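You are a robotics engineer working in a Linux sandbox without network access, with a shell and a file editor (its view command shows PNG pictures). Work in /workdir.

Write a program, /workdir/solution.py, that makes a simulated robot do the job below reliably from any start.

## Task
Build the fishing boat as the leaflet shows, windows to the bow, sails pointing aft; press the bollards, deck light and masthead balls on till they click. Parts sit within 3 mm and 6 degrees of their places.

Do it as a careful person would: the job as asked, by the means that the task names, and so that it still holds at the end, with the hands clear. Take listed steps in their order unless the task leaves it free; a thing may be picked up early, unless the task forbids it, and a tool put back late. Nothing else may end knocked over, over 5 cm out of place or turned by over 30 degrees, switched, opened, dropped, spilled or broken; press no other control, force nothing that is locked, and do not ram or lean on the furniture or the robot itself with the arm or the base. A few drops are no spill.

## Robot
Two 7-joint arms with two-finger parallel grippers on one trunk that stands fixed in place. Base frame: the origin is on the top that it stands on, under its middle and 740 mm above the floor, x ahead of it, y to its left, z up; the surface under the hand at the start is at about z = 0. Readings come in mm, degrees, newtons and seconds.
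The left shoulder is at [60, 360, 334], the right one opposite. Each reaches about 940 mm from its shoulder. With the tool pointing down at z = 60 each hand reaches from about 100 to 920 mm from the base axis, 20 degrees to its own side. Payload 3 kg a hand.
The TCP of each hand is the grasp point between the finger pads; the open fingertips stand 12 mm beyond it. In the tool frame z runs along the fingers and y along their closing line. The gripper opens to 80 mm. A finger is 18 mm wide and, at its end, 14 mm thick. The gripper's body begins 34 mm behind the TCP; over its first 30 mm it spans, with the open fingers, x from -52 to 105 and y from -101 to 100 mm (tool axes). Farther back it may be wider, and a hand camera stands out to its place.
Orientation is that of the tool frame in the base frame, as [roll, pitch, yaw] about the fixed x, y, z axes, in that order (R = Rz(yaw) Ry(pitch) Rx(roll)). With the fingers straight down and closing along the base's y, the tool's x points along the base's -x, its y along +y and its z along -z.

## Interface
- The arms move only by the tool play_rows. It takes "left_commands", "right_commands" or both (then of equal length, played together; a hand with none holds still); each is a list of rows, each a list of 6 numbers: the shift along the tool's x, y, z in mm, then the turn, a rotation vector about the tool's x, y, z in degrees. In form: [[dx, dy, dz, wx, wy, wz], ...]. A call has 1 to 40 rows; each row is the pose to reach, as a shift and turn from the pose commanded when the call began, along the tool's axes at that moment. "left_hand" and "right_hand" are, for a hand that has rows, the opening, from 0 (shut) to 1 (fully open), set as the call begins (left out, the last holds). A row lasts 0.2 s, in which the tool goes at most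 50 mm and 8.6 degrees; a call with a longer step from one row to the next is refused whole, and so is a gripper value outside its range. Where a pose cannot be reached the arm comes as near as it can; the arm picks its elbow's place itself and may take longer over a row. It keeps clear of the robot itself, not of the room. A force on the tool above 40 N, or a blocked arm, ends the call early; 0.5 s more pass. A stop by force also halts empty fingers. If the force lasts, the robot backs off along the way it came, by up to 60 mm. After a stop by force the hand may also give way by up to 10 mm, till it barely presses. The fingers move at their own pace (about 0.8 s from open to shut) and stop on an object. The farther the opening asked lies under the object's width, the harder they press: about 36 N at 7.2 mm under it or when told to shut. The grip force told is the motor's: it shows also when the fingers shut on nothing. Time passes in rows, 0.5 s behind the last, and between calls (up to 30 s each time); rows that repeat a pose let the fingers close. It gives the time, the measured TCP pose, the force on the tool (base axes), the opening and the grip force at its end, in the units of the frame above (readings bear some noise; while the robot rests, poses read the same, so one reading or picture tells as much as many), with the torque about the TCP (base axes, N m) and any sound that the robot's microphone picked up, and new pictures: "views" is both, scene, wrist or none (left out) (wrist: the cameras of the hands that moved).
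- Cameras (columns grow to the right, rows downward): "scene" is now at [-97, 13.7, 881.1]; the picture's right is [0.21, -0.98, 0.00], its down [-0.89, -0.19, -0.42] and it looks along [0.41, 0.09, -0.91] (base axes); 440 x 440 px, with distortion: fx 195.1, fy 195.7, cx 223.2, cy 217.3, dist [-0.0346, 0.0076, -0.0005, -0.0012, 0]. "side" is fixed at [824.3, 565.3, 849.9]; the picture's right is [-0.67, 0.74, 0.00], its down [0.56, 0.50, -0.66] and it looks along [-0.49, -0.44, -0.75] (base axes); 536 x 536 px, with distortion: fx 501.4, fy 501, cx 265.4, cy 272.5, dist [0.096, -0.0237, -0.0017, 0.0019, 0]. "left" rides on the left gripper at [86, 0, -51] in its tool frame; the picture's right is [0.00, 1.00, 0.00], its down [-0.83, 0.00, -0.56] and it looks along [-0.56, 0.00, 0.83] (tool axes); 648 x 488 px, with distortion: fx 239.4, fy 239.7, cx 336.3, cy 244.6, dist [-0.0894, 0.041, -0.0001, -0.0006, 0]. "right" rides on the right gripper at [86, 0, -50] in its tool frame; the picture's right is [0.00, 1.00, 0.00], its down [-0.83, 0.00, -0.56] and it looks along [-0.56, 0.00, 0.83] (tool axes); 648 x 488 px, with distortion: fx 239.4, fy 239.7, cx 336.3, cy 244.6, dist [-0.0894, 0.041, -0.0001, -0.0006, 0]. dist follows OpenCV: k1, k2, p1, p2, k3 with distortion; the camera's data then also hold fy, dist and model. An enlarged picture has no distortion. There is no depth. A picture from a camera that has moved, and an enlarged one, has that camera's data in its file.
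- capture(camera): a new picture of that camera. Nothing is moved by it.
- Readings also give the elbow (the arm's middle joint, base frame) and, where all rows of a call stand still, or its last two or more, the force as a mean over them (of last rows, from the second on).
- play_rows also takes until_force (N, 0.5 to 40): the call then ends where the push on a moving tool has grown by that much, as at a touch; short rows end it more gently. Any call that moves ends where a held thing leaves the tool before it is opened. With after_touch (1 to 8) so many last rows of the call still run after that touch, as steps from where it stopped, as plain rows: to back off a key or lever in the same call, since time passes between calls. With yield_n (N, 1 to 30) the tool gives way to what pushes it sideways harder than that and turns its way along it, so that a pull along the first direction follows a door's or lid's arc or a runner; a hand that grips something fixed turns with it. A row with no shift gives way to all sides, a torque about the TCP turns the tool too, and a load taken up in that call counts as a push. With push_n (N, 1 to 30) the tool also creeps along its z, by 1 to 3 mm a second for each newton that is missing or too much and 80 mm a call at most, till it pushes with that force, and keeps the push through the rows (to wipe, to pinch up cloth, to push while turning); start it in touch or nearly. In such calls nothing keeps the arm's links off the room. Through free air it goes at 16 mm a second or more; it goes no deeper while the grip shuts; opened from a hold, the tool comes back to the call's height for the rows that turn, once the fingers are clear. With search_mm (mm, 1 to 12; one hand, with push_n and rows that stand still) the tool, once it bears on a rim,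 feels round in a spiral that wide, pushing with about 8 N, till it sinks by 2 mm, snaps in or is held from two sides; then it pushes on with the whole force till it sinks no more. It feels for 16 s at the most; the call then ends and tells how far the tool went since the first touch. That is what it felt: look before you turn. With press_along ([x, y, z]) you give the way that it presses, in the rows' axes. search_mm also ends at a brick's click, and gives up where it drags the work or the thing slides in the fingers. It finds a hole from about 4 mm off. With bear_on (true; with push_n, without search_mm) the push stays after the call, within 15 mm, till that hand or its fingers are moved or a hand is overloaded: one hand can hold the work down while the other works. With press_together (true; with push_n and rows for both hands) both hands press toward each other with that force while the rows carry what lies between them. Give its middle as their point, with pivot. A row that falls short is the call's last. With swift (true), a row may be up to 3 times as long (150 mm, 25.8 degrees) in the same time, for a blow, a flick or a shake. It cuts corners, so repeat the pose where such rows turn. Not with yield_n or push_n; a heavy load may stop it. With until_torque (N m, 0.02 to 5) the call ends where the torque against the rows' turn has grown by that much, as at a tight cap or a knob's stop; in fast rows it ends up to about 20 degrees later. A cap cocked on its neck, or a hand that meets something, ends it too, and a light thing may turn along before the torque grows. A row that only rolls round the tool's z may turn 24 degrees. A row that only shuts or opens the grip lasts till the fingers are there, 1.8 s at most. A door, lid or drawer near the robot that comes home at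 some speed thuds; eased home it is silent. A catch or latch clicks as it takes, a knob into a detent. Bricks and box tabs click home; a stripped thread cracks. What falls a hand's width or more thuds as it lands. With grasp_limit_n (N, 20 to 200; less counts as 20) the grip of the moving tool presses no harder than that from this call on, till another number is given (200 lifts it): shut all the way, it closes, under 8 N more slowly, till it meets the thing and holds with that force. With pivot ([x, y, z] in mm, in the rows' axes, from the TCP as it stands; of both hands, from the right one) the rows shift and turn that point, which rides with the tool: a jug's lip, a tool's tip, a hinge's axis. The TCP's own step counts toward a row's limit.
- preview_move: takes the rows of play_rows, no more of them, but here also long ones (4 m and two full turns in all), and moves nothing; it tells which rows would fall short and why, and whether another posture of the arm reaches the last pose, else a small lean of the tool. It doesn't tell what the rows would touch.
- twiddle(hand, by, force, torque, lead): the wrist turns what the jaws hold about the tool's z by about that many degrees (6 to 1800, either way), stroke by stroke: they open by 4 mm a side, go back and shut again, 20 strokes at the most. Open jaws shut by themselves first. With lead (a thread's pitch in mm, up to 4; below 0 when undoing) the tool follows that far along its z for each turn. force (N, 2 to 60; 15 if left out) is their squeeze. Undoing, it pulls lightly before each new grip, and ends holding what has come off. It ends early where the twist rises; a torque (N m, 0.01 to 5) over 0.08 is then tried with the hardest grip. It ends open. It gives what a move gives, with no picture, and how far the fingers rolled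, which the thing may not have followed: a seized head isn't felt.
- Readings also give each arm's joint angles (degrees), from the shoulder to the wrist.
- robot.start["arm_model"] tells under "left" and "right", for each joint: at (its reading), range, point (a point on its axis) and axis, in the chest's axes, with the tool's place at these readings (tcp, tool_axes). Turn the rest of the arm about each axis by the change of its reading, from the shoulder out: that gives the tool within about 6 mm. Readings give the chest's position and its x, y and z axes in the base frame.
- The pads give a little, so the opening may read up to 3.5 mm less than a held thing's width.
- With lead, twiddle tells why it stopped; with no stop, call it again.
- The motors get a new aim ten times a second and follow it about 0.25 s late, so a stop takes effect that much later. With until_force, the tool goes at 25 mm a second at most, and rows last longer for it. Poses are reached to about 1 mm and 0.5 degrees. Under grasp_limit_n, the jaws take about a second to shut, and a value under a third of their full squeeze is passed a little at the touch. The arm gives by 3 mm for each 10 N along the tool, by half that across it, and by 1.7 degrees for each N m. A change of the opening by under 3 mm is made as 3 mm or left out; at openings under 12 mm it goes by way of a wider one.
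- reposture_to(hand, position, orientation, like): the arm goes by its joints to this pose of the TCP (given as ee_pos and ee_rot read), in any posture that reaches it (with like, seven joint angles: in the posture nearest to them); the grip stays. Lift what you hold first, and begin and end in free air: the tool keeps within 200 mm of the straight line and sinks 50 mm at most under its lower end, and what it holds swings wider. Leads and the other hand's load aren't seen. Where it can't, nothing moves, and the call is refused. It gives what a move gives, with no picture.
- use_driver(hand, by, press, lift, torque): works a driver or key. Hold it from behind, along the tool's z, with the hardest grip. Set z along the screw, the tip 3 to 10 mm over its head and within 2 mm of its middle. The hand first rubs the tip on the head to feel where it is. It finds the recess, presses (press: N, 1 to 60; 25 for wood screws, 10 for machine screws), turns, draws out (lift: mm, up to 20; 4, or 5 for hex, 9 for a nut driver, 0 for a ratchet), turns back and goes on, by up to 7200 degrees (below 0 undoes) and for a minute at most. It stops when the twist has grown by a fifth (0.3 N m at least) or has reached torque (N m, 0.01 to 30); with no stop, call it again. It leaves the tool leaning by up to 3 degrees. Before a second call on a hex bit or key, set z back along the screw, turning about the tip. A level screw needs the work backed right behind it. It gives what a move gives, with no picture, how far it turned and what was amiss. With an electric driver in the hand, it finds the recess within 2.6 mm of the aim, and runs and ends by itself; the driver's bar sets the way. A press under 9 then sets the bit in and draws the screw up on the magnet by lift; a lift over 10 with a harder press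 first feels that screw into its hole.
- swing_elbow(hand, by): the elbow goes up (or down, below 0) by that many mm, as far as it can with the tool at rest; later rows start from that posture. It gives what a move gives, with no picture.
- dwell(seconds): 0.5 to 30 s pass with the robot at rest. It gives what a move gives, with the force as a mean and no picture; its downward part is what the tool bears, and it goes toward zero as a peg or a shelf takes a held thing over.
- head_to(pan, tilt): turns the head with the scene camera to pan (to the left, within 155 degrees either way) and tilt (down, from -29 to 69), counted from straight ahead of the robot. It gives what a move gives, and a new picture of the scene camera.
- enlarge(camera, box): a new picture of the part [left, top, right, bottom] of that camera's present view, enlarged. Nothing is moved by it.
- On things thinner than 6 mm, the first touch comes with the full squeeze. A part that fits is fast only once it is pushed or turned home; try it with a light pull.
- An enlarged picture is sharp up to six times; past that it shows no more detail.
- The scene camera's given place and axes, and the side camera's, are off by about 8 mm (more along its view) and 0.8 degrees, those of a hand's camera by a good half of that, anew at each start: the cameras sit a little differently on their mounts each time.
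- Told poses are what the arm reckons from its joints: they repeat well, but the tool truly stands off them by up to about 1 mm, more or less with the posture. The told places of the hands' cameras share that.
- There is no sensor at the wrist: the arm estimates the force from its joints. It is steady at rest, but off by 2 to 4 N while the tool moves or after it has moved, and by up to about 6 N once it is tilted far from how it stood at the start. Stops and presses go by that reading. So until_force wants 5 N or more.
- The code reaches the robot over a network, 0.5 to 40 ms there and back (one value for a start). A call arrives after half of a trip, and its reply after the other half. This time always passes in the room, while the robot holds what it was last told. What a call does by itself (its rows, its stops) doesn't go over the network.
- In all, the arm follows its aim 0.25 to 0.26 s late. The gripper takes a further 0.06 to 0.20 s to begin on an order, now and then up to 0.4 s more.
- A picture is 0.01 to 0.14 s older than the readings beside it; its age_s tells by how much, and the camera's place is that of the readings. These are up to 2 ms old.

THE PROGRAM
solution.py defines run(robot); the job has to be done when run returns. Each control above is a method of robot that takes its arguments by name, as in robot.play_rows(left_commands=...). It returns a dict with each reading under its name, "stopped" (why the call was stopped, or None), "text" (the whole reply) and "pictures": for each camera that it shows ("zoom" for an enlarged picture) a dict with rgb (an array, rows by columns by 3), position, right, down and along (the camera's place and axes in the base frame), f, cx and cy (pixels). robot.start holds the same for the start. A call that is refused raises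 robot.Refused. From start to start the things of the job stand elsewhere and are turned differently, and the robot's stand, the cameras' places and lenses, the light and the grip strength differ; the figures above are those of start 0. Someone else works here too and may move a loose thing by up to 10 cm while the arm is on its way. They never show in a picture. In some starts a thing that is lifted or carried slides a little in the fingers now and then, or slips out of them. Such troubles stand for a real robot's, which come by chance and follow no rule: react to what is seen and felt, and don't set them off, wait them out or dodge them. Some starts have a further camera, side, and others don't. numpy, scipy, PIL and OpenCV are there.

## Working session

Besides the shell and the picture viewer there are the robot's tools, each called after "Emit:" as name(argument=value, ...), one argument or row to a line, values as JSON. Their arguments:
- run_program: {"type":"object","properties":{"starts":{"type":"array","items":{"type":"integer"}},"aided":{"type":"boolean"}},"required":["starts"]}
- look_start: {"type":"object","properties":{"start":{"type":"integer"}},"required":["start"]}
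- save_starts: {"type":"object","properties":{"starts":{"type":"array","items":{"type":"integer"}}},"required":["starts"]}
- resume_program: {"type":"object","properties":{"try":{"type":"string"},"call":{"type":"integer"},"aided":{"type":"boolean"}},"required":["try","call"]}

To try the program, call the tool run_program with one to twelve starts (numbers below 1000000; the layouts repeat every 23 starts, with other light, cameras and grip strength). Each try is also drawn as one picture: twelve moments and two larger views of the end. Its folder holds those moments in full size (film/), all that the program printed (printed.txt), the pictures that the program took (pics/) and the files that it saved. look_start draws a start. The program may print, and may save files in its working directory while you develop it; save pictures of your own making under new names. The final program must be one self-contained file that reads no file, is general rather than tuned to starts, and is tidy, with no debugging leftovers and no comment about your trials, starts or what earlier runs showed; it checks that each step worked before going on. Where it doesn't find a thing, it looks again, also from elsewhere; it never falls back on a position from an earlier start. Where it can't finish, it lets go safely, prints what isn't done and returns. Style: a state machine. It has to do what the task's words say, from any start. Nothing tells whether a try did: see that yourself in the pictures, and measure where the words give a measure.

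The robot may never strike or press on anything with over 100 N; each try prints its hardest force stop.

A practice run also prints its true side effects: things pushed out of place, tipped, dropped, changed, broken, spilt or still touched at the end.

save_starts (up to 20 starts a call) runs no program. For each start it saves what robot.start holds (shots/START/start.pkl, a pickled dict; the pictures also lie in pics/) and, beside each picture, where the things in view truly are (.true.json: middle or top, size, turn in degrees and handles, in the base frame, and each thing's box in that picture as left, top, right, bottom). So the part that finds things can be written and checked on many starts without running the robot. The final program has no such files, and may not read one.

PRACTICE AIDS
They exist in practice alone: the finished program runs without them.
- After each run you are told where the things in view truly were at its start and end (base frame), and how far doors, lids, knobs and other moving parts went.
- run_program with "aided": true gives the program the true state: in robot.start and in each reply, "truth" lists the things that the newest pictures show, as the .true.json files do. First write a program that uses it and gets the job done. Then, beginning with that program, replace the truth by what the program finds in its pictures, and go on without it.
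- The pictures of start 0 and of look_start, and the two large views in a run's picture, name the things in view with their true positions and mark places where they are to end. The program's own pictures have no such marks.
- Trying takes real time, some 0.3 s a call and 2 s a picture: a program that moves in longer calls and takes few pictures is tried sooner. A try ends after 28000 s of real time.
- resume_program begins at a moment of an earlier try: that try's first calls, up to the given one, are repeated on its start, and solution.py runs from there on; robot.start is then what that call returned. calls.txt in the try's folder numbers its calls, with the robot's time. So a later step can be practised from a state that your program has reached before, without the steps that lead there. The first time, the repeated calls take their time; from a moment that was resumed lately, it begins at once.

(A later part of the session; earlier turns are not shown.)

View /workdir/v/a.png

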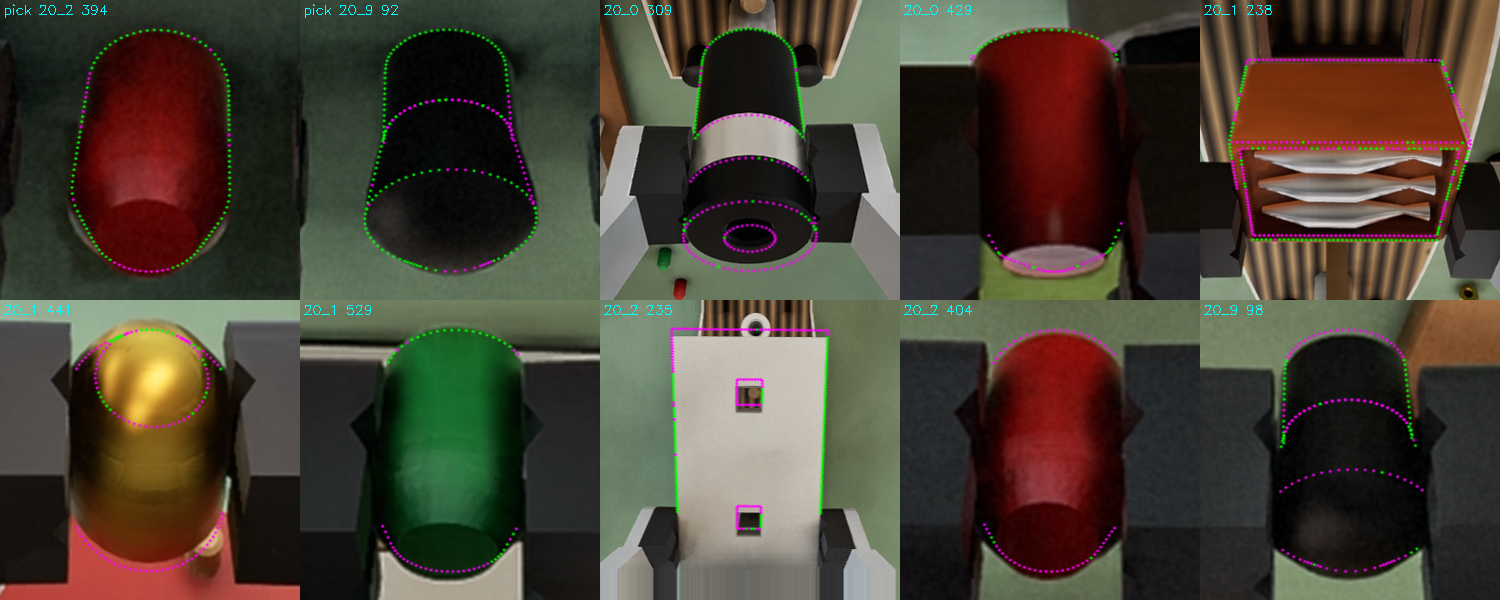

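```bash
cd /workdir && cat > dev/prof.py <<'EOF'
exec(open('/workdir/dev/data.py').read())
from scipy.optimize import minimize
def run_fit(word,make,x0,step):
    D=[(o,[unpack(v,o['opening']) for v in o['views'][1:]]) for o in items('pick') if word in o['kind']][:6]
    G_=[(o,unpack(o['view'],o['opening'])) for o in items('grip') if word in o['kind']]; G_=list({(o['run'],o['kind']):(o,v) for o,v in G_}.values())[:5]
    def score(x):
        sh=make(x); s=[]
        for o,vs in D:
            for v in vs:
                P,_=refine([v],sh,o['pose'],(1,1,.1,.01,.01,2*(lean_of(o['pose'])>45)),(5,3,2),sh.middle)
                si=Sight(v,sh,inverse(v.pose)@P); off,cl=si.edges(2.5); s.append(np.mean(cl*np.exp(-off**2/1.5)))
        return np.mean(s)
    x=np.array(x0,float); best=score(x); _print(word,len(D),'start %.3f'%best)
    for st in (step,step/2,step/2):
        for k in range(len(x)):
            for d in (st,-st):
                while True:
                    y=x.copy(); y[k]+=d; s=score(y)
                    if s>best+.001: x,best=y,s
                    else: break
    _print(word,np.round(x,2).tolist(),'%.3f'%best,flush=True)
if 'lamp' in A: run_fit('lamp',lambda x:Shape([lathe([(x[0],0),(x[0],x[1]),(x[2],14.8),(x[3],x[4])])],step=.6),[6.5,12,5.6,3.7,17],.3)
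if 'boll' in A: run_fit('bollard',lambda x:Shape([lathe([(x[0],0),(x[0],x[1])]),lathe([(x[0],x[1]),(x[2],x[3]),(x[4],17),(1.5,x[5])])],step=.6),[6,8,7.5,15,5.5,18.2],.3)
if 'light' in A: run_fit('light',lambda x:Shape([lathe([(x[0],0),(x[0],x[1]),(x[2],17),(x[3],19),(1.5,x[4])])],[circle(4,0)],step=.6),[8,14,6.9,4.8,20],.3)
if 'ball' in A: run_fit('ball',lambda x:Shape([lathe([(x[0],0),(x[0],x[1]),(x[2],14.2),(x[3],x[4])])],step=.6),[7.4,10.4,5.7,2,16.5],.3)
EOF
export OMP_NUM_THREADS=1; (timeout 500 python3 dev/prof.py lamp light > /tmp/a.txt 2>&1 & timeout 500 python3 dev/prof.py boll > /tmp/b.txt 2>&1; wait); cat /tmp/a.txt /tmp/b.txt
```

```text
lamp 5 start 0.529
lamp [6.5, 12.45, 5.0, 3.85, 16.55] 0.658
light 4 start 0.708
light [8.0, 14.15, 6.6, 5.1, 20.0] 0.758
bollard 6 start 0.374
bollard [6.45, 8.3, 7.5, 15.45, 5.8, 18.2] 0.565
```

```bash
cd /workdir && cat > /tmp/e4.py <<'EOF'
import sys; sys.path.insert(0,'dev'); from ed import *
sub('d_kit.py','lathe([(6.5, 0), (6.5, 12), (4.6, 15.6), (1.5, 17)])','lathe([(6.5, 0), (6.5, 12.4), (3.8, 16.7)])')
sub('d_kit.py','''BOLLARD = Kind(Shape([lathe([(6, 0), (6, 8)]), lathe([(6, 8), (7.5, 16), (4.5, 18)])], step=0.6), ("black",),
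               widths=(15,), holds=(11, 13), grippable=(0, 16), clicks=True)''','''BOLLARD = Kind(Shape([lathe([(6.4, 0), (6.4, 8.3)]), lathe([(6.4, 8.3), (7.5, 15.4), (5.8, 17), (1.5, 18.2)])], step=0.6),
               ("black",), widths=(15,), holds=(11, 13), grippable=(0, 16), clicks=True)''')
sub('d_kit.py','lathe([(8, 0), (8, 15), (5.2, 19.1), (1.5, 20)])], [circle(4, 0)], step=0.6), ("gold",),\n                  widths','lathe([(8, 0), (8, 14.2), (6.7, 17), (5, 19), (1.5, 20)])], [circle(4, 0)], step=0.6),\n                  ("gold",), widths')
between('c_vision.py','def search(','def fit(','''def search(view, shape, poses, shifts, odds=1.0):
    """The pose, out of `poses` each moved by each of `shifts`, whose edges match the picture best.

    odds: by how much to weigh the match of each pose (rows) and shift (columns).
    """
    scores, to_camera = np.zeros((len(poses), len(shifts))), inverse(view.pose)
    for k, pose in enumerate(poses):
        sight = Sight(view, shape, to_camera @ pose, 400)
        if len(sight.points) >= 10:
            probes = view.pixels(carry(to_camera @ pose, sight.points)[:, None] + shifts @ to_camera[:3, :3].T)
            strength = view.contrast(probes, sight.normals, 2.0)
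            scores[k] = (strength / (strength + 3 * FAINT_EDGE)).sum(0) / (len(sight.points) + 10)
    best, shift = np.unravel_index(np.argmax((scores + 1e-6) * odds), scores.shape)
    return shifted(poses[best], shifts[shift]) if scores.any() else poses[len(poses) // 2]


''')
s=open('/workdir/src/i_scout.py').read()
s=s.replace('pose, _ = search(','pose = search(').replace('''for yaw in span(2, 1)],
                         grid(span(14, 2)''','''for yaw in span(2, 1)],
                      grid(span(14, 2)''').replace('''for yaw in span(2, 1)],
                         grid(span(10, 2)''','''for yaw in span(2, 1)],
                      grid(span(10, 2)''')
open('/workdir/src/i_scout.py','w').write(s)
between('i_scout.py','    def measure_grip(self','    def measure_seat','''    @staticmethod
    def measure_grip(hand, view):
        """Fits the held part to a picture, since it may have slid or swung between the pads."""
        kind, pads = hand.load.kind, view.tool @ PAD_MIDDLE
        view.screens = []
        before = inverse(hand.grip @ PAD_MIDDLE)
        swings = span(20, min(2.5, 80 / kind.shape.radius))
        slides = grid(span(8, 0.5), [0], span(8, 0.5))
        odds = 1 / (1 + 0.04 * np.hypot(np.linalg.norm(slides, axis=1), 0.4 * swings[:, None]))
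        poses = [pads @ frame(rotation=spin([0, swing, 0])) @ before for swing in swings]
        held = inverse(pads) @ search(view, kind.shape, poses, slides @ pads[:3, :3].T, odds)
        x, share = fit([(view, kind.shape)], lambda y: [inverse(view.pose) @ pads @ nudge(y) @ held],
                       (0.4, 0.5, 0.3, 0.5, 1, (0.01, 2, 0.5)[len(kind.widths) if kind.period else 0]), (6, 4, 3, 2, 2))
        hand.grip = inverse(PAD_MIDDLE @ nudge(x) @ held)
        hand.stand(view.tool)
        return six_of(nudge(x) @ held @ inverse(before)), share

''')
s=open('/workdir/dev/tail.py').read()
s=s.replace(""" slid {r[2]:.2f} {np.round(r[3],1).tolist()} part""",""" part""").replace("spy(Scout,'measure_grip',lambda r,s,h,v:","spy(Scout,'measure_grip',lambda r,h,v:").replace("spy(Scout,'measure_seat'","Scout.measure_grip=staticmethod(Scout.measure_grip)\nspy(Scout,'measure_seat'")
open('/workdir/dev/tail.py','w').write(s)
EOF
python3 /tmp/e4.py; cat > dev/tg.py <<'EOF'
exec(open('/workdir/dev/data.py').read())
import io; LOG=io.StringIO()
class R: n=0
REC=R
class H:
    def stand(s,p): pass
last=None; ims=[]
for o in items('grip',A[0] if A else '*'):
    key=(o['run'],o['kind'],o['pick'].tobytes())
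    if key!=last:
        if last and (big or len(A)>1): _print(line)
        h=H(); h.load=Thing(KIND[o['kind']]); h.grip=o['grip']; last=key; line=f"{o['run']} {o['call']} {o['kind'][:9]} sl{slant(o['pick']):.0f}:"; big=0
    v=unpack(o['view'],o['opening']); x,sh=Scout.measure_grip(h,v)
    line+=' (%.1f %.1f r%.0f %.2f)'%(x[0],x[2],x[4],sh); big|=np.hypot(x[0],x[2])>1.1 or abs(x[4])>2.6 or sh<.4
_print(line)
EOF
python3 dev/tg.py
```

```text
20_0 185 port boll sl15: (-0.1 -0.0 r3 0.46) (-0.0 -0.0 r-0 0.41) (0.5 0.0 r-0 0.30)
20_0 240 teal fish sl0: (-1.6 0.5 r0 0.54)
20_0 309 smokestac sl0: (-1.1 1.4 r0 0.68) (0.0 -0.0 r0 0.68) (0.0 -0.0 r-0 0.69) (0.0 -0.0 r-0 0.68) (0.0 -0.0 r0 0.68)
20_1 212 port boll sl0: (-0.2 -0.1 r-0 0.46) (-0.1 -0.1 r-0 0.47) (-0.6 1.0 r-5 0.36)
20_1 238 orange fi sl0: (-1.5 0.6 r-0 0.56) (0.2 0.1 r-0 0.55) (-0.4 0.0 r0 0.53) (0.2 0.1 r0 0.57)
20_1 560 fore mast sl0: (-1.0 -0.5 r0 0.79) (0.0 -0.0 r-0 0.83) (-0.4 0.0 r1 0.79)
20_1 584 fore mast sl0: (0.0 -1.0 r-1 0.75) (-0.5 -0.5 r-5 0.77) (0.5 -0.5 r6 0.77)
20_2 104 port boll sl15: (0.0 -0.5 r2 0.40) (-0.0 1.0 r0 0.34) (-0.0 -0.0 r-0 0.34)
20_2 235 deckhouse sl28: (-2.0 -1.5 r-0 0.93) (-0.0 0.0 r0 0.93) (-0.0 0.0 r0 0.94) (-0.0 0.0 r0 0.90)
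20_2 264 smokestac sl0: (-1.1 0.9 r0 0.69) (-0.0 -0.0 r0 0.67) (-0.5 0.5 r0 0.64)
20_9 98 port boll sl0: (-0.2 -0.6 r-3 0.54)
```

```bash
cd /workdir && python3 - <<'EOF'
s=open('/workdir/dev/prof.py').read()
s=s[:s.index("if 'lamp' in A")]
s=s.replace("(1,1,.1,.01,.01,2*(lean_of(o['pose'])>45))","(1,1,.1,.01,.01,2*(lean_of(o['pose'])>45 or KIND[o['kind']].period>0))").replace("refine([v],sh,o['pose'],","refine([v],sh,shifted(o['pose'],-o['pose'][2,3]*UP*(abs(o['pose'][2,3])<2)),")
s+='''
M={'fish':(lambda x:Shape([block(x[0],x[1],0,x[2])],[rectangle(x[3],x[4],x[2])]),[32,44,24,28.6,40.6]),
'smoke':(lambda x:Shape([lathe([(x[0],0),(x[0],x[1])]),lathe([(x[0]+.25,x[2]),(x[0]+.25,x[3])])],[circle(x[4],x[1])]),[12.5,46,27.5,37.6,4.8]),
'winch':(lambda x:Shape([lathe([(x[0],0),(x[0],3)]),lathe([(x[1],3),(x[1],x[2]-3)]),lathe([(x[0],x[2]-3),(x[0],x[2])])],[circle(x[3],x[2])]),[11,10.5,22,5.15]),
'deckh':(lambda x:Shape([block(x[0],x[1],0,x[2])],[rectangle(x[3],x[3],x[2],a) for a in(x[4],-x[4])]),[90,54,26,9,23.5]),
'roof':(lambda x:Shape([block(x[0],x[1],0,x[2]),peg(x[3],8,x[4],0,x[5]),peg(x[3],8,x[4],0,-x[5])],[rectangle(8.9,8.9,x[2])]),[46,58,8,2.5,15,20.5]),
'collar':(lambda x:Shape([peg(x[0],0,x[1])],[circle(x[2],x[1])],step=.6),[9.5,16,6.3]),
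'ball':(lambda x:Shape([lathe([(x[0],0),(x[0],x[1]),(x[2],14.2),(x[3],x[4])])],step=.6),[7.4,10.4,5.7,2,16.5])}
for a in A: run_fit(a,*M[a],.25)
'''
open('/workdir/dev/prof.py','w').write(s)
EOF
export OMP_NUM_THREADS=1; (timeout 550 python3 dev/prof.py fish winch collar > /tmp/a.txt 2>&1 & timeout 550 python3 dev/prof.py smoke deckh roof > /tmp/b.txt 2>&1; wait); cat /tmp/a.txt /tmp/b.txt; python3 dev/tg.py '*' all | awk '{k=$3; a[k]=a[k]" "$(NF>0?0:0)} {match($0,/\([^)]*\)/); b[$3]=b[$3] substr($0,RSTART,RLENGTH)} END{for(k in b) print k,b[k]}'
```

```text
fish 6 start 0.362
fish [32.38, 43.38, 24.0, 28.6, 40.35] 0.457
winch 5 start 0.681
winch [11.0, 11.0, 22.0, 5.15] 0.725
collar 1 start 0.619
collar [9.75, 15.5, 6.3] 0.708
smoke 3 start 0.607
smoke [12.38, 46.0, 27.38, 37.6, 4.8] 0.634
deckh 4 start 0.618
deckh [89.62, 53.62, 26.0, 9.0, 23.5] 0.661
roof 3 start 0.424
roof [45.25, 57.38, 7.62, 2.62, 15.0, 20.5] 0.716
orange (-1.0 -0.1 r2 0.59)(-1.5 0.6 r-0 0.56)(-0.5 0.0 r1 0.62)(-0.9 0.1 r2 0.64)
red (0.0 0.0 r-0 0.74)(-0.0 -0.0 r-0 0.59)(0.0 -0.5 r-0 0.73)
smokestac (-1.1 1.4 r0 0.68)(-0.5 0.4 r0 0.68)(-1.1 0.9 r0 0.69)
white (0.0 0.1 r1 0.81)
cabin (-0.4 0.0 r0 0.78)(-0.5 -0.0 r0 0.80)(0.0 -0.4 r1 0.78)
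wheelhous (-0.5 -0.3 r0 0.84)(-0.1 0.1 r0 0.87)(-0.5 0.4 r0 0.88)
winch (0.1 0.0 r-0 0.79)(0.0 -0.0 r-0 0.74)(-0.5 0.1 r0 0.75)(-0.0 0.0 r0 0.83)
fore (-1.0 -0.5 r0 0.79)(0.0 -1.0 r-1 0.75)
deckhouse (0.0 -0.3 r-0 0.88)(-0.0 0.1 r-0 0.88)(-2.0 -1.5 r-0 0.93)
deck (-0.6 0.5 r0 0.85)(0.6 0.5 r-0 0.90)(-0.1 -0.1 r-0 0.93)(-0.1 -0.1 r-0 0.95)
mast (-0.1 -0.1 r-0 0.77)
port (-1.1 -0.1 r-0 0.52)(-0.1 -0.0 r3 0.46)(-0.9 0.1 r-2 0.43)(-0.2 -0.1 r-0 0.46)(0.0 -0.5 r2 0.40)(-0.6 -0.1 r0 0.48)(-0.2 -0.6 r-3 0.54)
green (0.6 -0.5 r-2 0.70)
teal (-1.6 0.5 r0 0.54)(-0.4 0.1 r-0 0.60)(-1.0 -0.4 r1 0.54)(0.1 0.1 r-0 0.58)
```

```bash
cd /workdir && dev/seg.sh 20_2 214 245 | grep -v "== " | cut -c1-150 | tail -17; python3 - <<'EOF'
import sys; sys.argv=['x']; exec(open('/workdir/dev/replay.py').read().split("if __name__")[0])
for c in calls_of('20_2'):
    if 226<=c[0]<=240 and isinstance(c[3],dict) and c[3].get('truth'):
        for t in c[3]['truth']:
            if 'deckhouse' in str(t): _print(c[0],{k:v for k,v in t.items() if k in('middle','turn','turned','turn_deg','top')} or t)
EOF
```

```text
[225] find_again: (135.74 -199.65 0.00 | yaw 69.0 lean 0)
[226] l rows4 [-13.8 0.5 38.2 0.2 -0.2 -0.3] uf=10 -> [147.7, -167.9, 63.2] F [1.0, 0.1, 1.5] w 66.2 0.1
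[227] triangulate: 2 (135.67 -199.61 0.28 | yaw 69.0 lean 0) share 0.70 in tool [0.9, -0.17, 71.62]
[228] l rows7 [-15.7 -0.1 30.6 0.1 0.2 0 ] uf=10 -> [147.6, -168.5, 28.7] F [1.8, 0.5, 0.6] w 66.2 0
[229] triangulate: 3 (135.72 -199.63 0.20 | yaw 69.0 lean 0) share 0.41 in tool [16.31, -0.03, 40.72]
[230] l rows1 [0. 0 0. 0 0. 0.] left_hand=0 -> [147.6, -168.6, 28.8] F [1.7, 0.4, 0.2] w 53.8 42.2
[231] l rows7 [ 34.9 0 -66.3 0 0. 0 ] -> [147.9, -168.3, 104.2] F [1.1, 2.1, -0.7] w 53.8 42.5
[235] measure_grip: [-2.1, 0, -1.5, 0, 0, -0.1] share 0.60 slid 0.94 [-2.1, 0, -1.5, 0, 0, -0.1] part (278.62 163.75 161.28 | yaw -87.9 lean 0.1)
[238] measure_grip: [0.1, 0, 0, 0, -0.1, 0] share 0.93 slid 0.93 [0.1, 0, 0, 0, -0.1, 0] part (278.42 166.14 160.66 | yaw -88.0 lean 0.1)
[239] measure_grip: [0, 0, 0, 0, 0, 0] share 0.94 slid 0.94 [0, 0, 0, 0, 0, 0] part (278.43 166.15 160.65 | yaw -88.0 lean 0.1)
[239] measure_seat: (278.54 166.42 62.02 | yaw -87.8 lean 0) hull (281.08 99.98 0.01 | yaw -87.8 lean 0)
[240] l rows3 [-9.9 0.3 19.2 0.2 0 -0.1] uf=14 -> [280.1, 135.8, 167.0] F [0, 2.3, 0.5] w 53.8 41.9
[241] measure_grip: [0, 0, 0, 0, 0, 0] share 0.90 slid 0.90 [0, 0, 0, 0, 0, 0] part (278.34 166.20 139.24 | yaw -87.4 lean 0.4)
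[242] l rows6 [-3.6 0 6.8 0 0. 0 ] uf=7 -> [279.6, 136.4, 160.1] F [0.7, 1.1, -1.1] w 53.8 41.7
[243] l rows18 [-32.3 0.1 61.6 0 0. 0 ] uf=7 -> [280, 136.2, 90.2] F [0.1, 0.4, -0.7] w 53.8 42.4
[244] l rows1 [0. 0 0. 0 0. 0.] left_hand=0.76 -> [280, 136.1, 90.1] F [0.4, 0.3, 0] w 60.5 0.1
[245] l rows9 [ 45.8 -0.2 -87.3 0 0. 0 ] -> [279.8, 136.0, 188.9] F [1.9, 2.4, 0.6] w 60.5 0.1
226 {'name': 'deckhouse', 'centre': [138.0, -198.0, 13.0], 'size': [90.0, 54.0, 26.0], 'yaw': 69.0, 'tilt': 0, 'foot_top_z': [0.0, 26.0]}
227 {'name': 'deckhouse', 'centre': [138.0, -198.0, 13.0], 'size': [90.0, 54.0, 26.0], 'yaw': 69.0, 'tilt': 0, 'foot_top_z': [0.0, 26.0]}
228 {'name': 'deckhouse', 'centre': [138.0, -198.0, 13.0], 'size': [90.0, 54.0, 26.0], 'yaw': 69.0, 'tilt': 0, 'foot_top_z': [0.0, 26.0]}
229 {'name': 'deckhouse', 'centre': [138.0, -198.0, 13.0], 'size': [90.0, 54.0, 26.0], 'yaw': 69.0, 'tilt': 0, 'foot_top_z': [0.0, 26.0]}
230 {'name': 'deckhouse', 'centre': [138.0, -198.0, 13.0], 'size': [90.0, 54.0, 26.0], 'yaw': 69.0, 'tilt': 0, 'foot_top_z': [0.0, 26.0]}
231 {'name': 'deckhouse', 'centre': [138.0, -197.0, 89.0], 'size': [90.0, 54.0, 26.0], 'yaw': 69.0, 'tilt': 0, 'foot_top_z': [76.0, 102.0]}
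232 {'name': 'deckhouse', 'centre': [442.0, -38.0, 178.0], 'size': [90.0, 54.0, 26.0], 'yaw': 163.0, 'tilt': 18, 'foot_top_z': [150.0, 207.0]}
233 {'name': 'deckhouse', 'centre': [279.0, 164.0, 175.0], 'size': [90.0, 54.0, 26.0], 'yaw': -88.0, 'tilt': 1, 'foot_top_z': [161.0, 188.0]}
234 {'name': 'deckhouse', 'centre': [279.0, 164.0, 175.0], 'size': [90.0, 54.0, 26.0], 'yaw': -88.0, 'tilt': 1, 'foot_top_z': [162.0, 188.0]}
235 {'name': 'deckhouse', 'centre': [279.0, 164.0, 175.0], 'size': [90.0, 54.0, 26.0], 'yaw': -88.0, 'tilt': 1, 'foot_top_z': [162.0, 188.0]}
236 {'name': 'deckhouse', 'centre': [279.0, 166.0, 174.0], 'size': [90.0, 54.0, 26.0], 'yaw': -88.0, 'tilt': 1, 'foot_top_z': [161.0, 188.0]}
237 {'name': 'deckhouse', 'centre': [279.0, 166.0, 174.0], 'size': [90.0, 54.0, 26.0], 'yaw': -88.0, 'tilt': 1, 'foot_top_z': [161.0, 188.0]}
238 {'name': 'deckhouse', 'centre': [279.0, 166.0, 174.0], 'size': [90.0, 54.0, 26.0], 'yaw': -88.0, 'tilt': 1, 'foot_top_z': [161.0, 188.0]}
239 {'name': 'deckhouse', 'centre': [279.0, 166.0, 175.0], 'size': [90.0, 54.0, 26.0], 'yaw': -88.0, 'tilt': 1, 'foot_top_z': [161.0, 188.0]}
240 {'name': 'deckhouse', 'centre': [279.0, 166.0, 153.0], 'size': [90.0, 54.0, 26.0], 'yaw': -87.0, 'tilt': 0, 'foot_top_z': [140.0, 166.0]}
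```

```bash
cd /workdir && cat > /tmp/e5.py <<'EOF'
import sys; sys.path.insert(0,'dev'); from ed import *
sub('d_kit.py','Shape([block(32, 44, 0, 24)], [rectangle(28.6, 40.6, 24)])','Shape([block(32, 43.5, 0, 24)], [rectangle(28.6, 40.3, 24)])')
sub('d_kit.py','lathe([(10.5, 3), (10.5, 19)])','lathe([(10.9, 3), (10.9, 19)])')
sub('d_kit.py','Shape([block(90, 54, 0, 26)], [rectangle(9, 9, 26, x) for x in (23.5, -23.5)]), ("white",), 180,\n                 (54, 90)','Shape([block(89.6, 53.6, 0, 26)], [rectangle(9, 9, 26, x) for x in (23.5, -23.5)]), ("white",),\n                 180, (54, 90)')
sub('d_kit.py','lathe([(12.5, 0), (12.5, 46)]), lathe([(12.75, 27.5), (12.75, 37.6)])','lathe([(12.4, 0), (12.4, 46)]), lathe([(12.6, 27.4), (12.6, 37.6)])')
sub('d_kit.py','''Shape([block(46, 58, 0, 8), peg(2.5, 8, 15, 0, 20.5), peg(2.5, 8, 15, 0, -20.5)], [rectangle(8.9, 8.9, 8)]),
            ("red",)''','''Shape([block(45.4, 57.4, 0, 7.8), *(peg(2.6, 7.8, 15, 0, y) for y in (20.5, -20.5))],
                  [rectangle(8.9, 8.9, 7.8)]), ("red",)''')
sub('d_kit.py','Shape([peg(9.5, 0, 16)], [circle(6.3, 16)], step=0.6)','Shape([peg(9.6, 0, 15.8)], [circle(6.3, 15.8)], step=0.6)')
sub('i_scout.py','''        swings = span(20, min(2.5, 80 / kind.shape.radius))
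''','''        lever = max(0.4, kind.shape.radius / 45)
        swings = span(20, 1 / lever)
''')
sub('i_scout.py','0.4 * swings[:, None]','lever * swings[:, None]')
sub('i_scout.py','''        return pose, refine(views[-1:], part.shape, pose, np.zeros(6), (2,))[1]''','''        return pose, refine(views[-1:], part.shape, pose, (0.7, 0.7, 0.7, 0, 0, 0), (8, 4, 2))[1]''')
between('i_scout.py','    def measure_fitted(self','\n\ndef calibrate','''    def measure_fitted(self, views, step):
        """Fits a part on the boat to the pictures: in its seat, unless it clearly stands proud or turned."""
        part, kind = self.world.parts[step], step.kind
        seat = aligned(kind, self.world.hull.pose @ frame(step.seat), part.pose)
        yaws, heights = span(180 if kind.period == 360 else 0, 3), np.arange(0, min(step.slide, 25) + 2, 0.5)
        odds = 1 / (1 + np.hypot(0.01 * heights, np.minimum(0.004 * np.abs(yaws), 0.05)[:, None]))
        sightings = []
        for pose in seat, search(views[-1], kind.shape, [seat @ frame(yaw=yaw) for yaw in yaws],
                                 np.outer(heights, UP), odds):
            pose, _ = refine(views, kind.shape, pose, (0.4, 0.4, 0.5, 0.4, 0.4, 2 if kind.period else 0))
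            share = np.mean([refine([view], kind.shape, pose, (0.4, 0.4, 0.2, 0, 0, 0), (4, 2))[1] for view in views])
            sightings.append(Sighting(kind, pose, coverage(views, kind, pose), share))
        best = sightings[sightings[1].score > sightings[0].score + 0.15]
        part.put(best.pose, self.world.hull)
        return best
''')
sub('i_scout.py','''def examine(view''','''def coverage(views, kind, pose):
    """How much of what the pictures would show of a part in that pose has its colours."""
    points, coloured = carry(pose, kind.shape.surface(2.5)), []
    for view in views:
        coloured += list(view.sample(view.mask(*kind.colours), points[view.shows(points, view.screens, 0.5)]))
    return sum(coloured) / (len(coloured) + 5)


def examine(view''')
between('h_hand.py','    def press(self','    def look(self','''    def tare(self):
        """Notes what the force reads after a free move downwards."""
        self.idle_force = self.force

    def nudge(self, shift):
        self.play([[*(shift @ self.pose[:3, :3]), 0.0, 0.0, 0.0]])

    def press(self, force, travel):
        """Pushes down by small steps till it hears a click, reaches that force or has sunk that far; then eases off.

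        It gives way to the sideways force that comes from the arm's bending.
        """
        start = aim = self.pose[2, 3]
        for _ in range(26):
            push = self.force - self.idle_force
            if self.clicked or push[2] > force or start - self.pose[2, 3] > travel:
                break
            self.nudge([*(0.15 * push[:2]), -PRESS_STEP])
            aim -= PRESS_STEP
        self.nudge(0.8 * max(self.pose[2, 3] - aim, 0) * UP)

''')
s=open('/workdir/src/h_hand.py').read().replace('def nudge(self','def jog(self').replace('self.nudge(','self.jog(')
s=s.replace('STANDSTILL = [[0.0] * 6]\n','STANDSTILL = [[0.0] * 6]\nPRESS_STEP = 1.4            # adds about 3 N against something hard\n')
s=s.replace('''        self.note(robot.start)
''','''        self.idle_force = np.zeros(3)   # what the force reads with nothing touched
        self.note(robot.start)
''')
open('/workdir/src/h_hand.py','w').write(s)
# planner: lifts and early release
sub('g_plan.py','''    aside: bool = False     # they are on the table, not on the boat
''','''    aside: bool = False     # they are on the table, not on the boat

    def raised(self, by):
        return Targets(raised(self.poses, by), self.costs, self.heights, self.aside)
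''')
sub('g_plan.py','''    def square_picks(self, part):''','''    def lift(self, part):
        """How far a part has to be lifted to come free."""
        fitted = [step for step, own in self.world.parts.items() if own is part and part.parent is self.world.hull]
        return max([APPROACH, *(step.slide + HOVER for step in fitted)])

    def square_picks(self, part):''')
sub('g_plan.py','found["cost"] += self.hand_costs(found["tool"], APPROACH, found["opening"])','found["cost"] += self.hand_costs(found["tool"], self.lift(part), found["opening"])')
sub('g_plan.py','group["cost"], APPROACH, [part], idle','group["cost"], self.lift(part), [part], idle')
# builder
sub('j_builder.py','''    SET_ON = enum.auto()
    PRESS = enum.auto()
''','''    AIM = enum.auto()
    SET_ON = enum.auto()
    PRESS = enum.auto()
    LIFT_OFF = enum.auto()
''')
sub('j_builder.py','''        self.pushes = 0             # how often the fingertips have pressed on its part
''','''        self.feelers = []           # the offsets that are left to try for its peg
        self.unchecked = False      # its part has been let go on the boat
        self.pushes = 0             # how often the fingertips have pressed on it since
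''')
sub('j_builder.py','''[hand.load])[0] > 0:''','''[hand.load])[0] > -LEEWAY:''')
sub('j_builder.py','''            return State.CARRY
        self.transfer = self.next_transfer()''','''            return State.CARRY
        if self.unchecked:
            return State.CHECK
        self.transfer = self.next_transfer()''')
sub('j_builder.py','''        for targets, idle in itertools.product(choices, [transfer.idle, *self.planner.idles(self.hand.arm)]):
            place = self.planner.placing(self.hand.arm, self.part, transfer.hold, targets, idle)
            if place:
                transfer.targets, transfer.place, transfer.idle = targets, place, idle
''','''        idles = [transfer.idle, *self.planner.idles(self.hand.arm)]
        for targets, idle, drop in itertools.product(choices, idles, (0, 2, 4)):
            place = self.planner.placing(self.hand.arm, self.part, transfer.hold, targets.raised(drop), idle)
            if place:
                transfer.targets, transfer.place, transfer.idle = targets.raised(drop), place, idle
''')
between('j_builder.py','''        self.seat = self.scout.measure_seat(hand''','    def set_aside(self)','''        self.seat = self.scout.measure_seat(hand, self.step, wide)
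        self.feelers = list(FEELERS)
        hand.dive()
        return State.AIM

    def has_slid(self):
        """Whether the part sits so differently in the fingers that the plan no longer holds."""
        transfer, grip, index = self.transfer, self.hand.grip, self.transfer.place.index
        room = self.planner.hand_room(transfer.targets.poses[[index]] @ grip, transfer.targets.heights[index],
                                      transfer.hold["width"] + RELEASE_PLAY, [self.part])[0]
        return room <= -LEEWAY or gap(transfer.hold["grip"], grip) > 6 or angle(transfer.hold["grip"], grip) > 7

''')
between('j_builder.py','    def lower(self','    def free_hands(self)','''    def last_height(self):
        """How high over its seat the held part is to be let go."""
        target = self.transfer.targets.poses[self.transfer.place.index]
        return max(target[2, 3] - self.seat[2, 3], 0) + 0.6

    def aim(self):
        """Brings the held part close over its peg, looking again at how it sits in the fingers."""
        hand, feeler = self.hand, self.feelers.pop(0)
        for _ in range(3):
            if not hand.glide(shifted(self.seated_tool(self.step.slide + LAST_LOOK), feeler), 8, until_force=14):
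                self.world.refused[hand.arm].append(self.transfer.place.posture)
                raise Blocked(f"something is in the way over the {self.step.name}'s place")
            self.scout.measure_grip(hand, self.scout.close_view(hand, self.part))
            if self.has_slid():
                hand.withdraw()
                return State.PLAN
            if gap(hand.pose, shifted(self.seated_tool(self.height()), feeler)) < 0.7:
                break
        hand.tare()
        return State.PRESS if self.step.kind.clicks else State.SET_ON

    def sink(self, height, pace):
        """Goes straight down till the held part is that high over its seat, or meets something."""
        self.hand.glide(shifted(self.hand.pose, (height - self.height()) * UP), pace, until_force=7)

    def lower(self, height, pace):
        """Brings the held part down to that height, pressing gently where it rubs; tells whether it got there."""
        for _ in range(4):
            self.sink(height, pace)
            stop = self.height()
            if stop > height + 1:
                self.hand.press(GENTLE_PRESS, min(stop - height, 5))
            if self.height() < height + 1 or self.height() > stop - 3:
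                break
        return self.height() < height + 2.5

    def set_on(self):
        """Slides the part down its peg, slowly at first."""
        end = self.last_height()
        if self.lower(max(self.step.slide - 4.5, end), 1.5) and (self.lower(end, 4) or self.height() < end + 10):
            return State.LET_GO
        return State.LIFT_OFF

    def press(self):
        """Presses the held part on, as far as the grip can bear."""
        hand = self.hand
        self.sink(self.last_height() + 1, 1.5)
        hand.press(FIRM_PRESS, self.height() + 1.2)
        if not hand.clicked:
            self.scout.measure_grip(hand, self.scout.close_view(hand, self.part))
        return State.LET_GO if hand.clicked or self.height() < self.step.slide - 4 else State.LIFT_OFF

    def lift_off(self):
        """The part has met the rim of its peg: lifts it, to try a little to the side."""
        if not self.feelers:
            raise Trouble(f"the {self.step.name} doesn't go on")
        self.hand.glide(shifted(self.hand.pose, (self.step.slide + 2 * LAST_LOOK - self.height()) * UP), 4)
        return State.AIM

    def let_go(self):
        seat = aligned(self.part.kind, self.seat, self.world.hull.pose)
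        self.unchecked, self.pushes = True, 0
        self.hand.let_go(self.transfer.hold["width"] + RELEASE_PLAY, seat, self.world.hull)
        return State.CHECK

    def push_home(self):
        """Presses the part on with the shut fingertips."""
        self.pushes += 1
        hand = self.go_best(lambda arm, idle: self.planner.prod(arm, self.part, idle))
        if hand:
            self.hand = hand
            hand.release(0)
            self.scout.track(self.scout.wide(hand), self.world.hull)
            hand.dive()
            way = carry(self.part.pose, (self.part.shape.high[2] + 5) * UP) - carry(hand.pose, FINGERTIP * UP)
            hand.glide(shifted(hand.pose, way), 5, until_force=7)
            hand.tare()
            hand.clicked = False
            hand.press(FIRM_PRESS if self.step.kind.clicks else GENTLE_PRESS, 15)
            hand.withdraw()
        return State.CHECK

    def faults(self, step):
        """How far a step's part stands proud of its seat, and by how much it is turned."""
        local = self.world.parts[step].local
        return local[2, 3] - step.seat[2], abs(wrap(yaw_of(local), step.kind.period)) if step.kind.period else 0

    def look_from_abeam(self, part, distance):
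        """Takes a free hand to where its camera sees a part on the boat from the side; returns the view, or None."""
        hull = self.world.hull.pose
        side = hull[:2, 1] * np.sign(part.local[1, 3].round(-1) or -hull[:2, 1] @ hull[:2, 3])
        hand = self.go_and_look(carry(part.pose, part.shape.middle), distance, slants=(40, 30, 50, 20), side=side,
                                skip=[part])
        if hand:
            self.scout.track(self.scout.wide(hand), self.world.hull)
            return self.scout.close_view(hand, part, 14)
        return None

    def check(self):
        """Looks whether the part sits in its place; from a second side where the first picture leaves doubt."""
        step, part = self.step, self.part
        views = [self.scout.close_view(self.hand, part, 14)]
        sighting = self.scout.measure_fitted(views, step)
        if not sighting.credible or max(np.subtract(self.faults(step), TOLERANCES)) > 0:
            view = self.look_from_abeam(part, 200)
            sighting = self.scout.measure_fitted([*views, view], step) if view else sighting
        proud, turned = np.greater(self.faults(step), TOLERANCES)
        if sighting.cover < 0.3 and sighting.share < 0.4:
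            self.unchecked = False
            return self.miss(part, part.pose[:3, 3], 150.0)
        if self.pushes < 2 * proud or (step.kind.clicks and not self.hand.clicked and not self.pushes):
            return State.PUSH_HOME
        self.unchecked = False
        if not turned and self.faults(step)[0] < 5:
            part.local = frame(step.seat, yaw_of(part.local))
            self.todo.pop(0)
            self.attempts = 0
            self.world.forget_refusals()
        return State.PLAN

''')
sub('j_builder.py','''ATTEMPTS = 40 ''','''TOLERANCES = (2.5, 4.0)     # how proud (mm) and how turned (degrees) a fitted part may look
ATTEMPTS = 40 ''')
s=open('/workdir/dev/tail.py').read()
s=s.replace("""lambda r,s,h,st:f'{r} off""","""lambda r,s,h,st:f'{len(h)} cover {r.cover:.2f} share {r.share:.2f} off""")
open('/workdir/dev/tail.py','w').write(s)
open('/workdir/dev/opt.py','w').write("OPT['stop']=None\nATTEMPTS=14\n")
EOF
python3 /tmp/e5.py; cat > dev/tf.py <<'EOF'
exec(open('/workdir/dev/data.py').read())
import io; LOG=io.StringIO()
class R: n=0
REC=R
B=Builder(Fake('20_0')); res={}
for o in items('fitted',A[0] if A else '*'):
    if 'view' not in o: continue
    by=restore(B.world,o['snap']); part=by[o['step']]; st=next(s for s in STEPS if s.name==o['step'])
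    v=unpack(o['view'],o['opening']); v.screens=B.world.screens([part,*B.world.clutter])
    r=B.scout.measure_fitted([v],st); res.setdefault(st.name[:12],[]).append('%.2f/%.2f/%.1f/%.0f'%(r.cover,r.share,*B.faults(st)))
    part.put(shifted(part.pose,[0,0,0]),B.world.hull)
for k in res: _print(k,*res[k])
EOF
python3 dev/tf.py; python3 dev/tg.py
```

```text
20_0 185 port boll sl15: (-0.1 -0.0 r3 0.46) (-0.0 -0.0 r-0 0.41) (0.5 0.0 r-0 0.30)
20_1 212 port boll sl0: (-0.2 -0.1 r-0 0.46) (-0.1 -0.1 r-0 0.47) (-0.6 1.0 r-5 0.36)
20_1 560 fore mast sl0: (-1.0 -0.5 r0 0.79) (0.0 -0.0 r-0 0.83) (0.5 -0.5 r1 0.77)
20_2 104 port boll sl15: (0.0 -0.5 r2 0.40) (-0.0 1.0 r0 0.34) (-0.0 -0.0 r-0 0.34)
20_2 235 deckhouse sl28: (-1.9 -1.5 r0 0.95) (0.0 -0.0 r-0 0.93) (0.0 -0.0 r-0 0.95) (0.0 -0.0 r-0 0.91)
20_9 98 port boll sl0: (-0.2 -0.6 r-3 0.54)Traceback (most recent call last):
  File "/workdir/dev/tf.py", line 10, in <module>
    r=B.scout.measure_fitted([v],st); res.setdefault(st.name[:12],[]).append('%.2f/%.2f/%.1f/%.0f'%(r.cover,r.share,*B.faults(st)))
  File "/workdir/dev/_all.py", line 2570, in w
    t0=time.process_time(); r=fn(*a,**k); m=show(r,*a,**k)
                              ~~^^^^^^^^
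  File "/workdir/dev/_all.py", line 2021, in measure_fitted
    best = sightings[sightings[1].score > sightings[0].score + 0.15]
           ~~~~~~~~~^^^^^^^^^^^^^^^^^^^^^^^^^^^^^^^^^^^^^^^^^^^^^^^^
TypeError: list indices must be integers or slices, not numpy.bool
```

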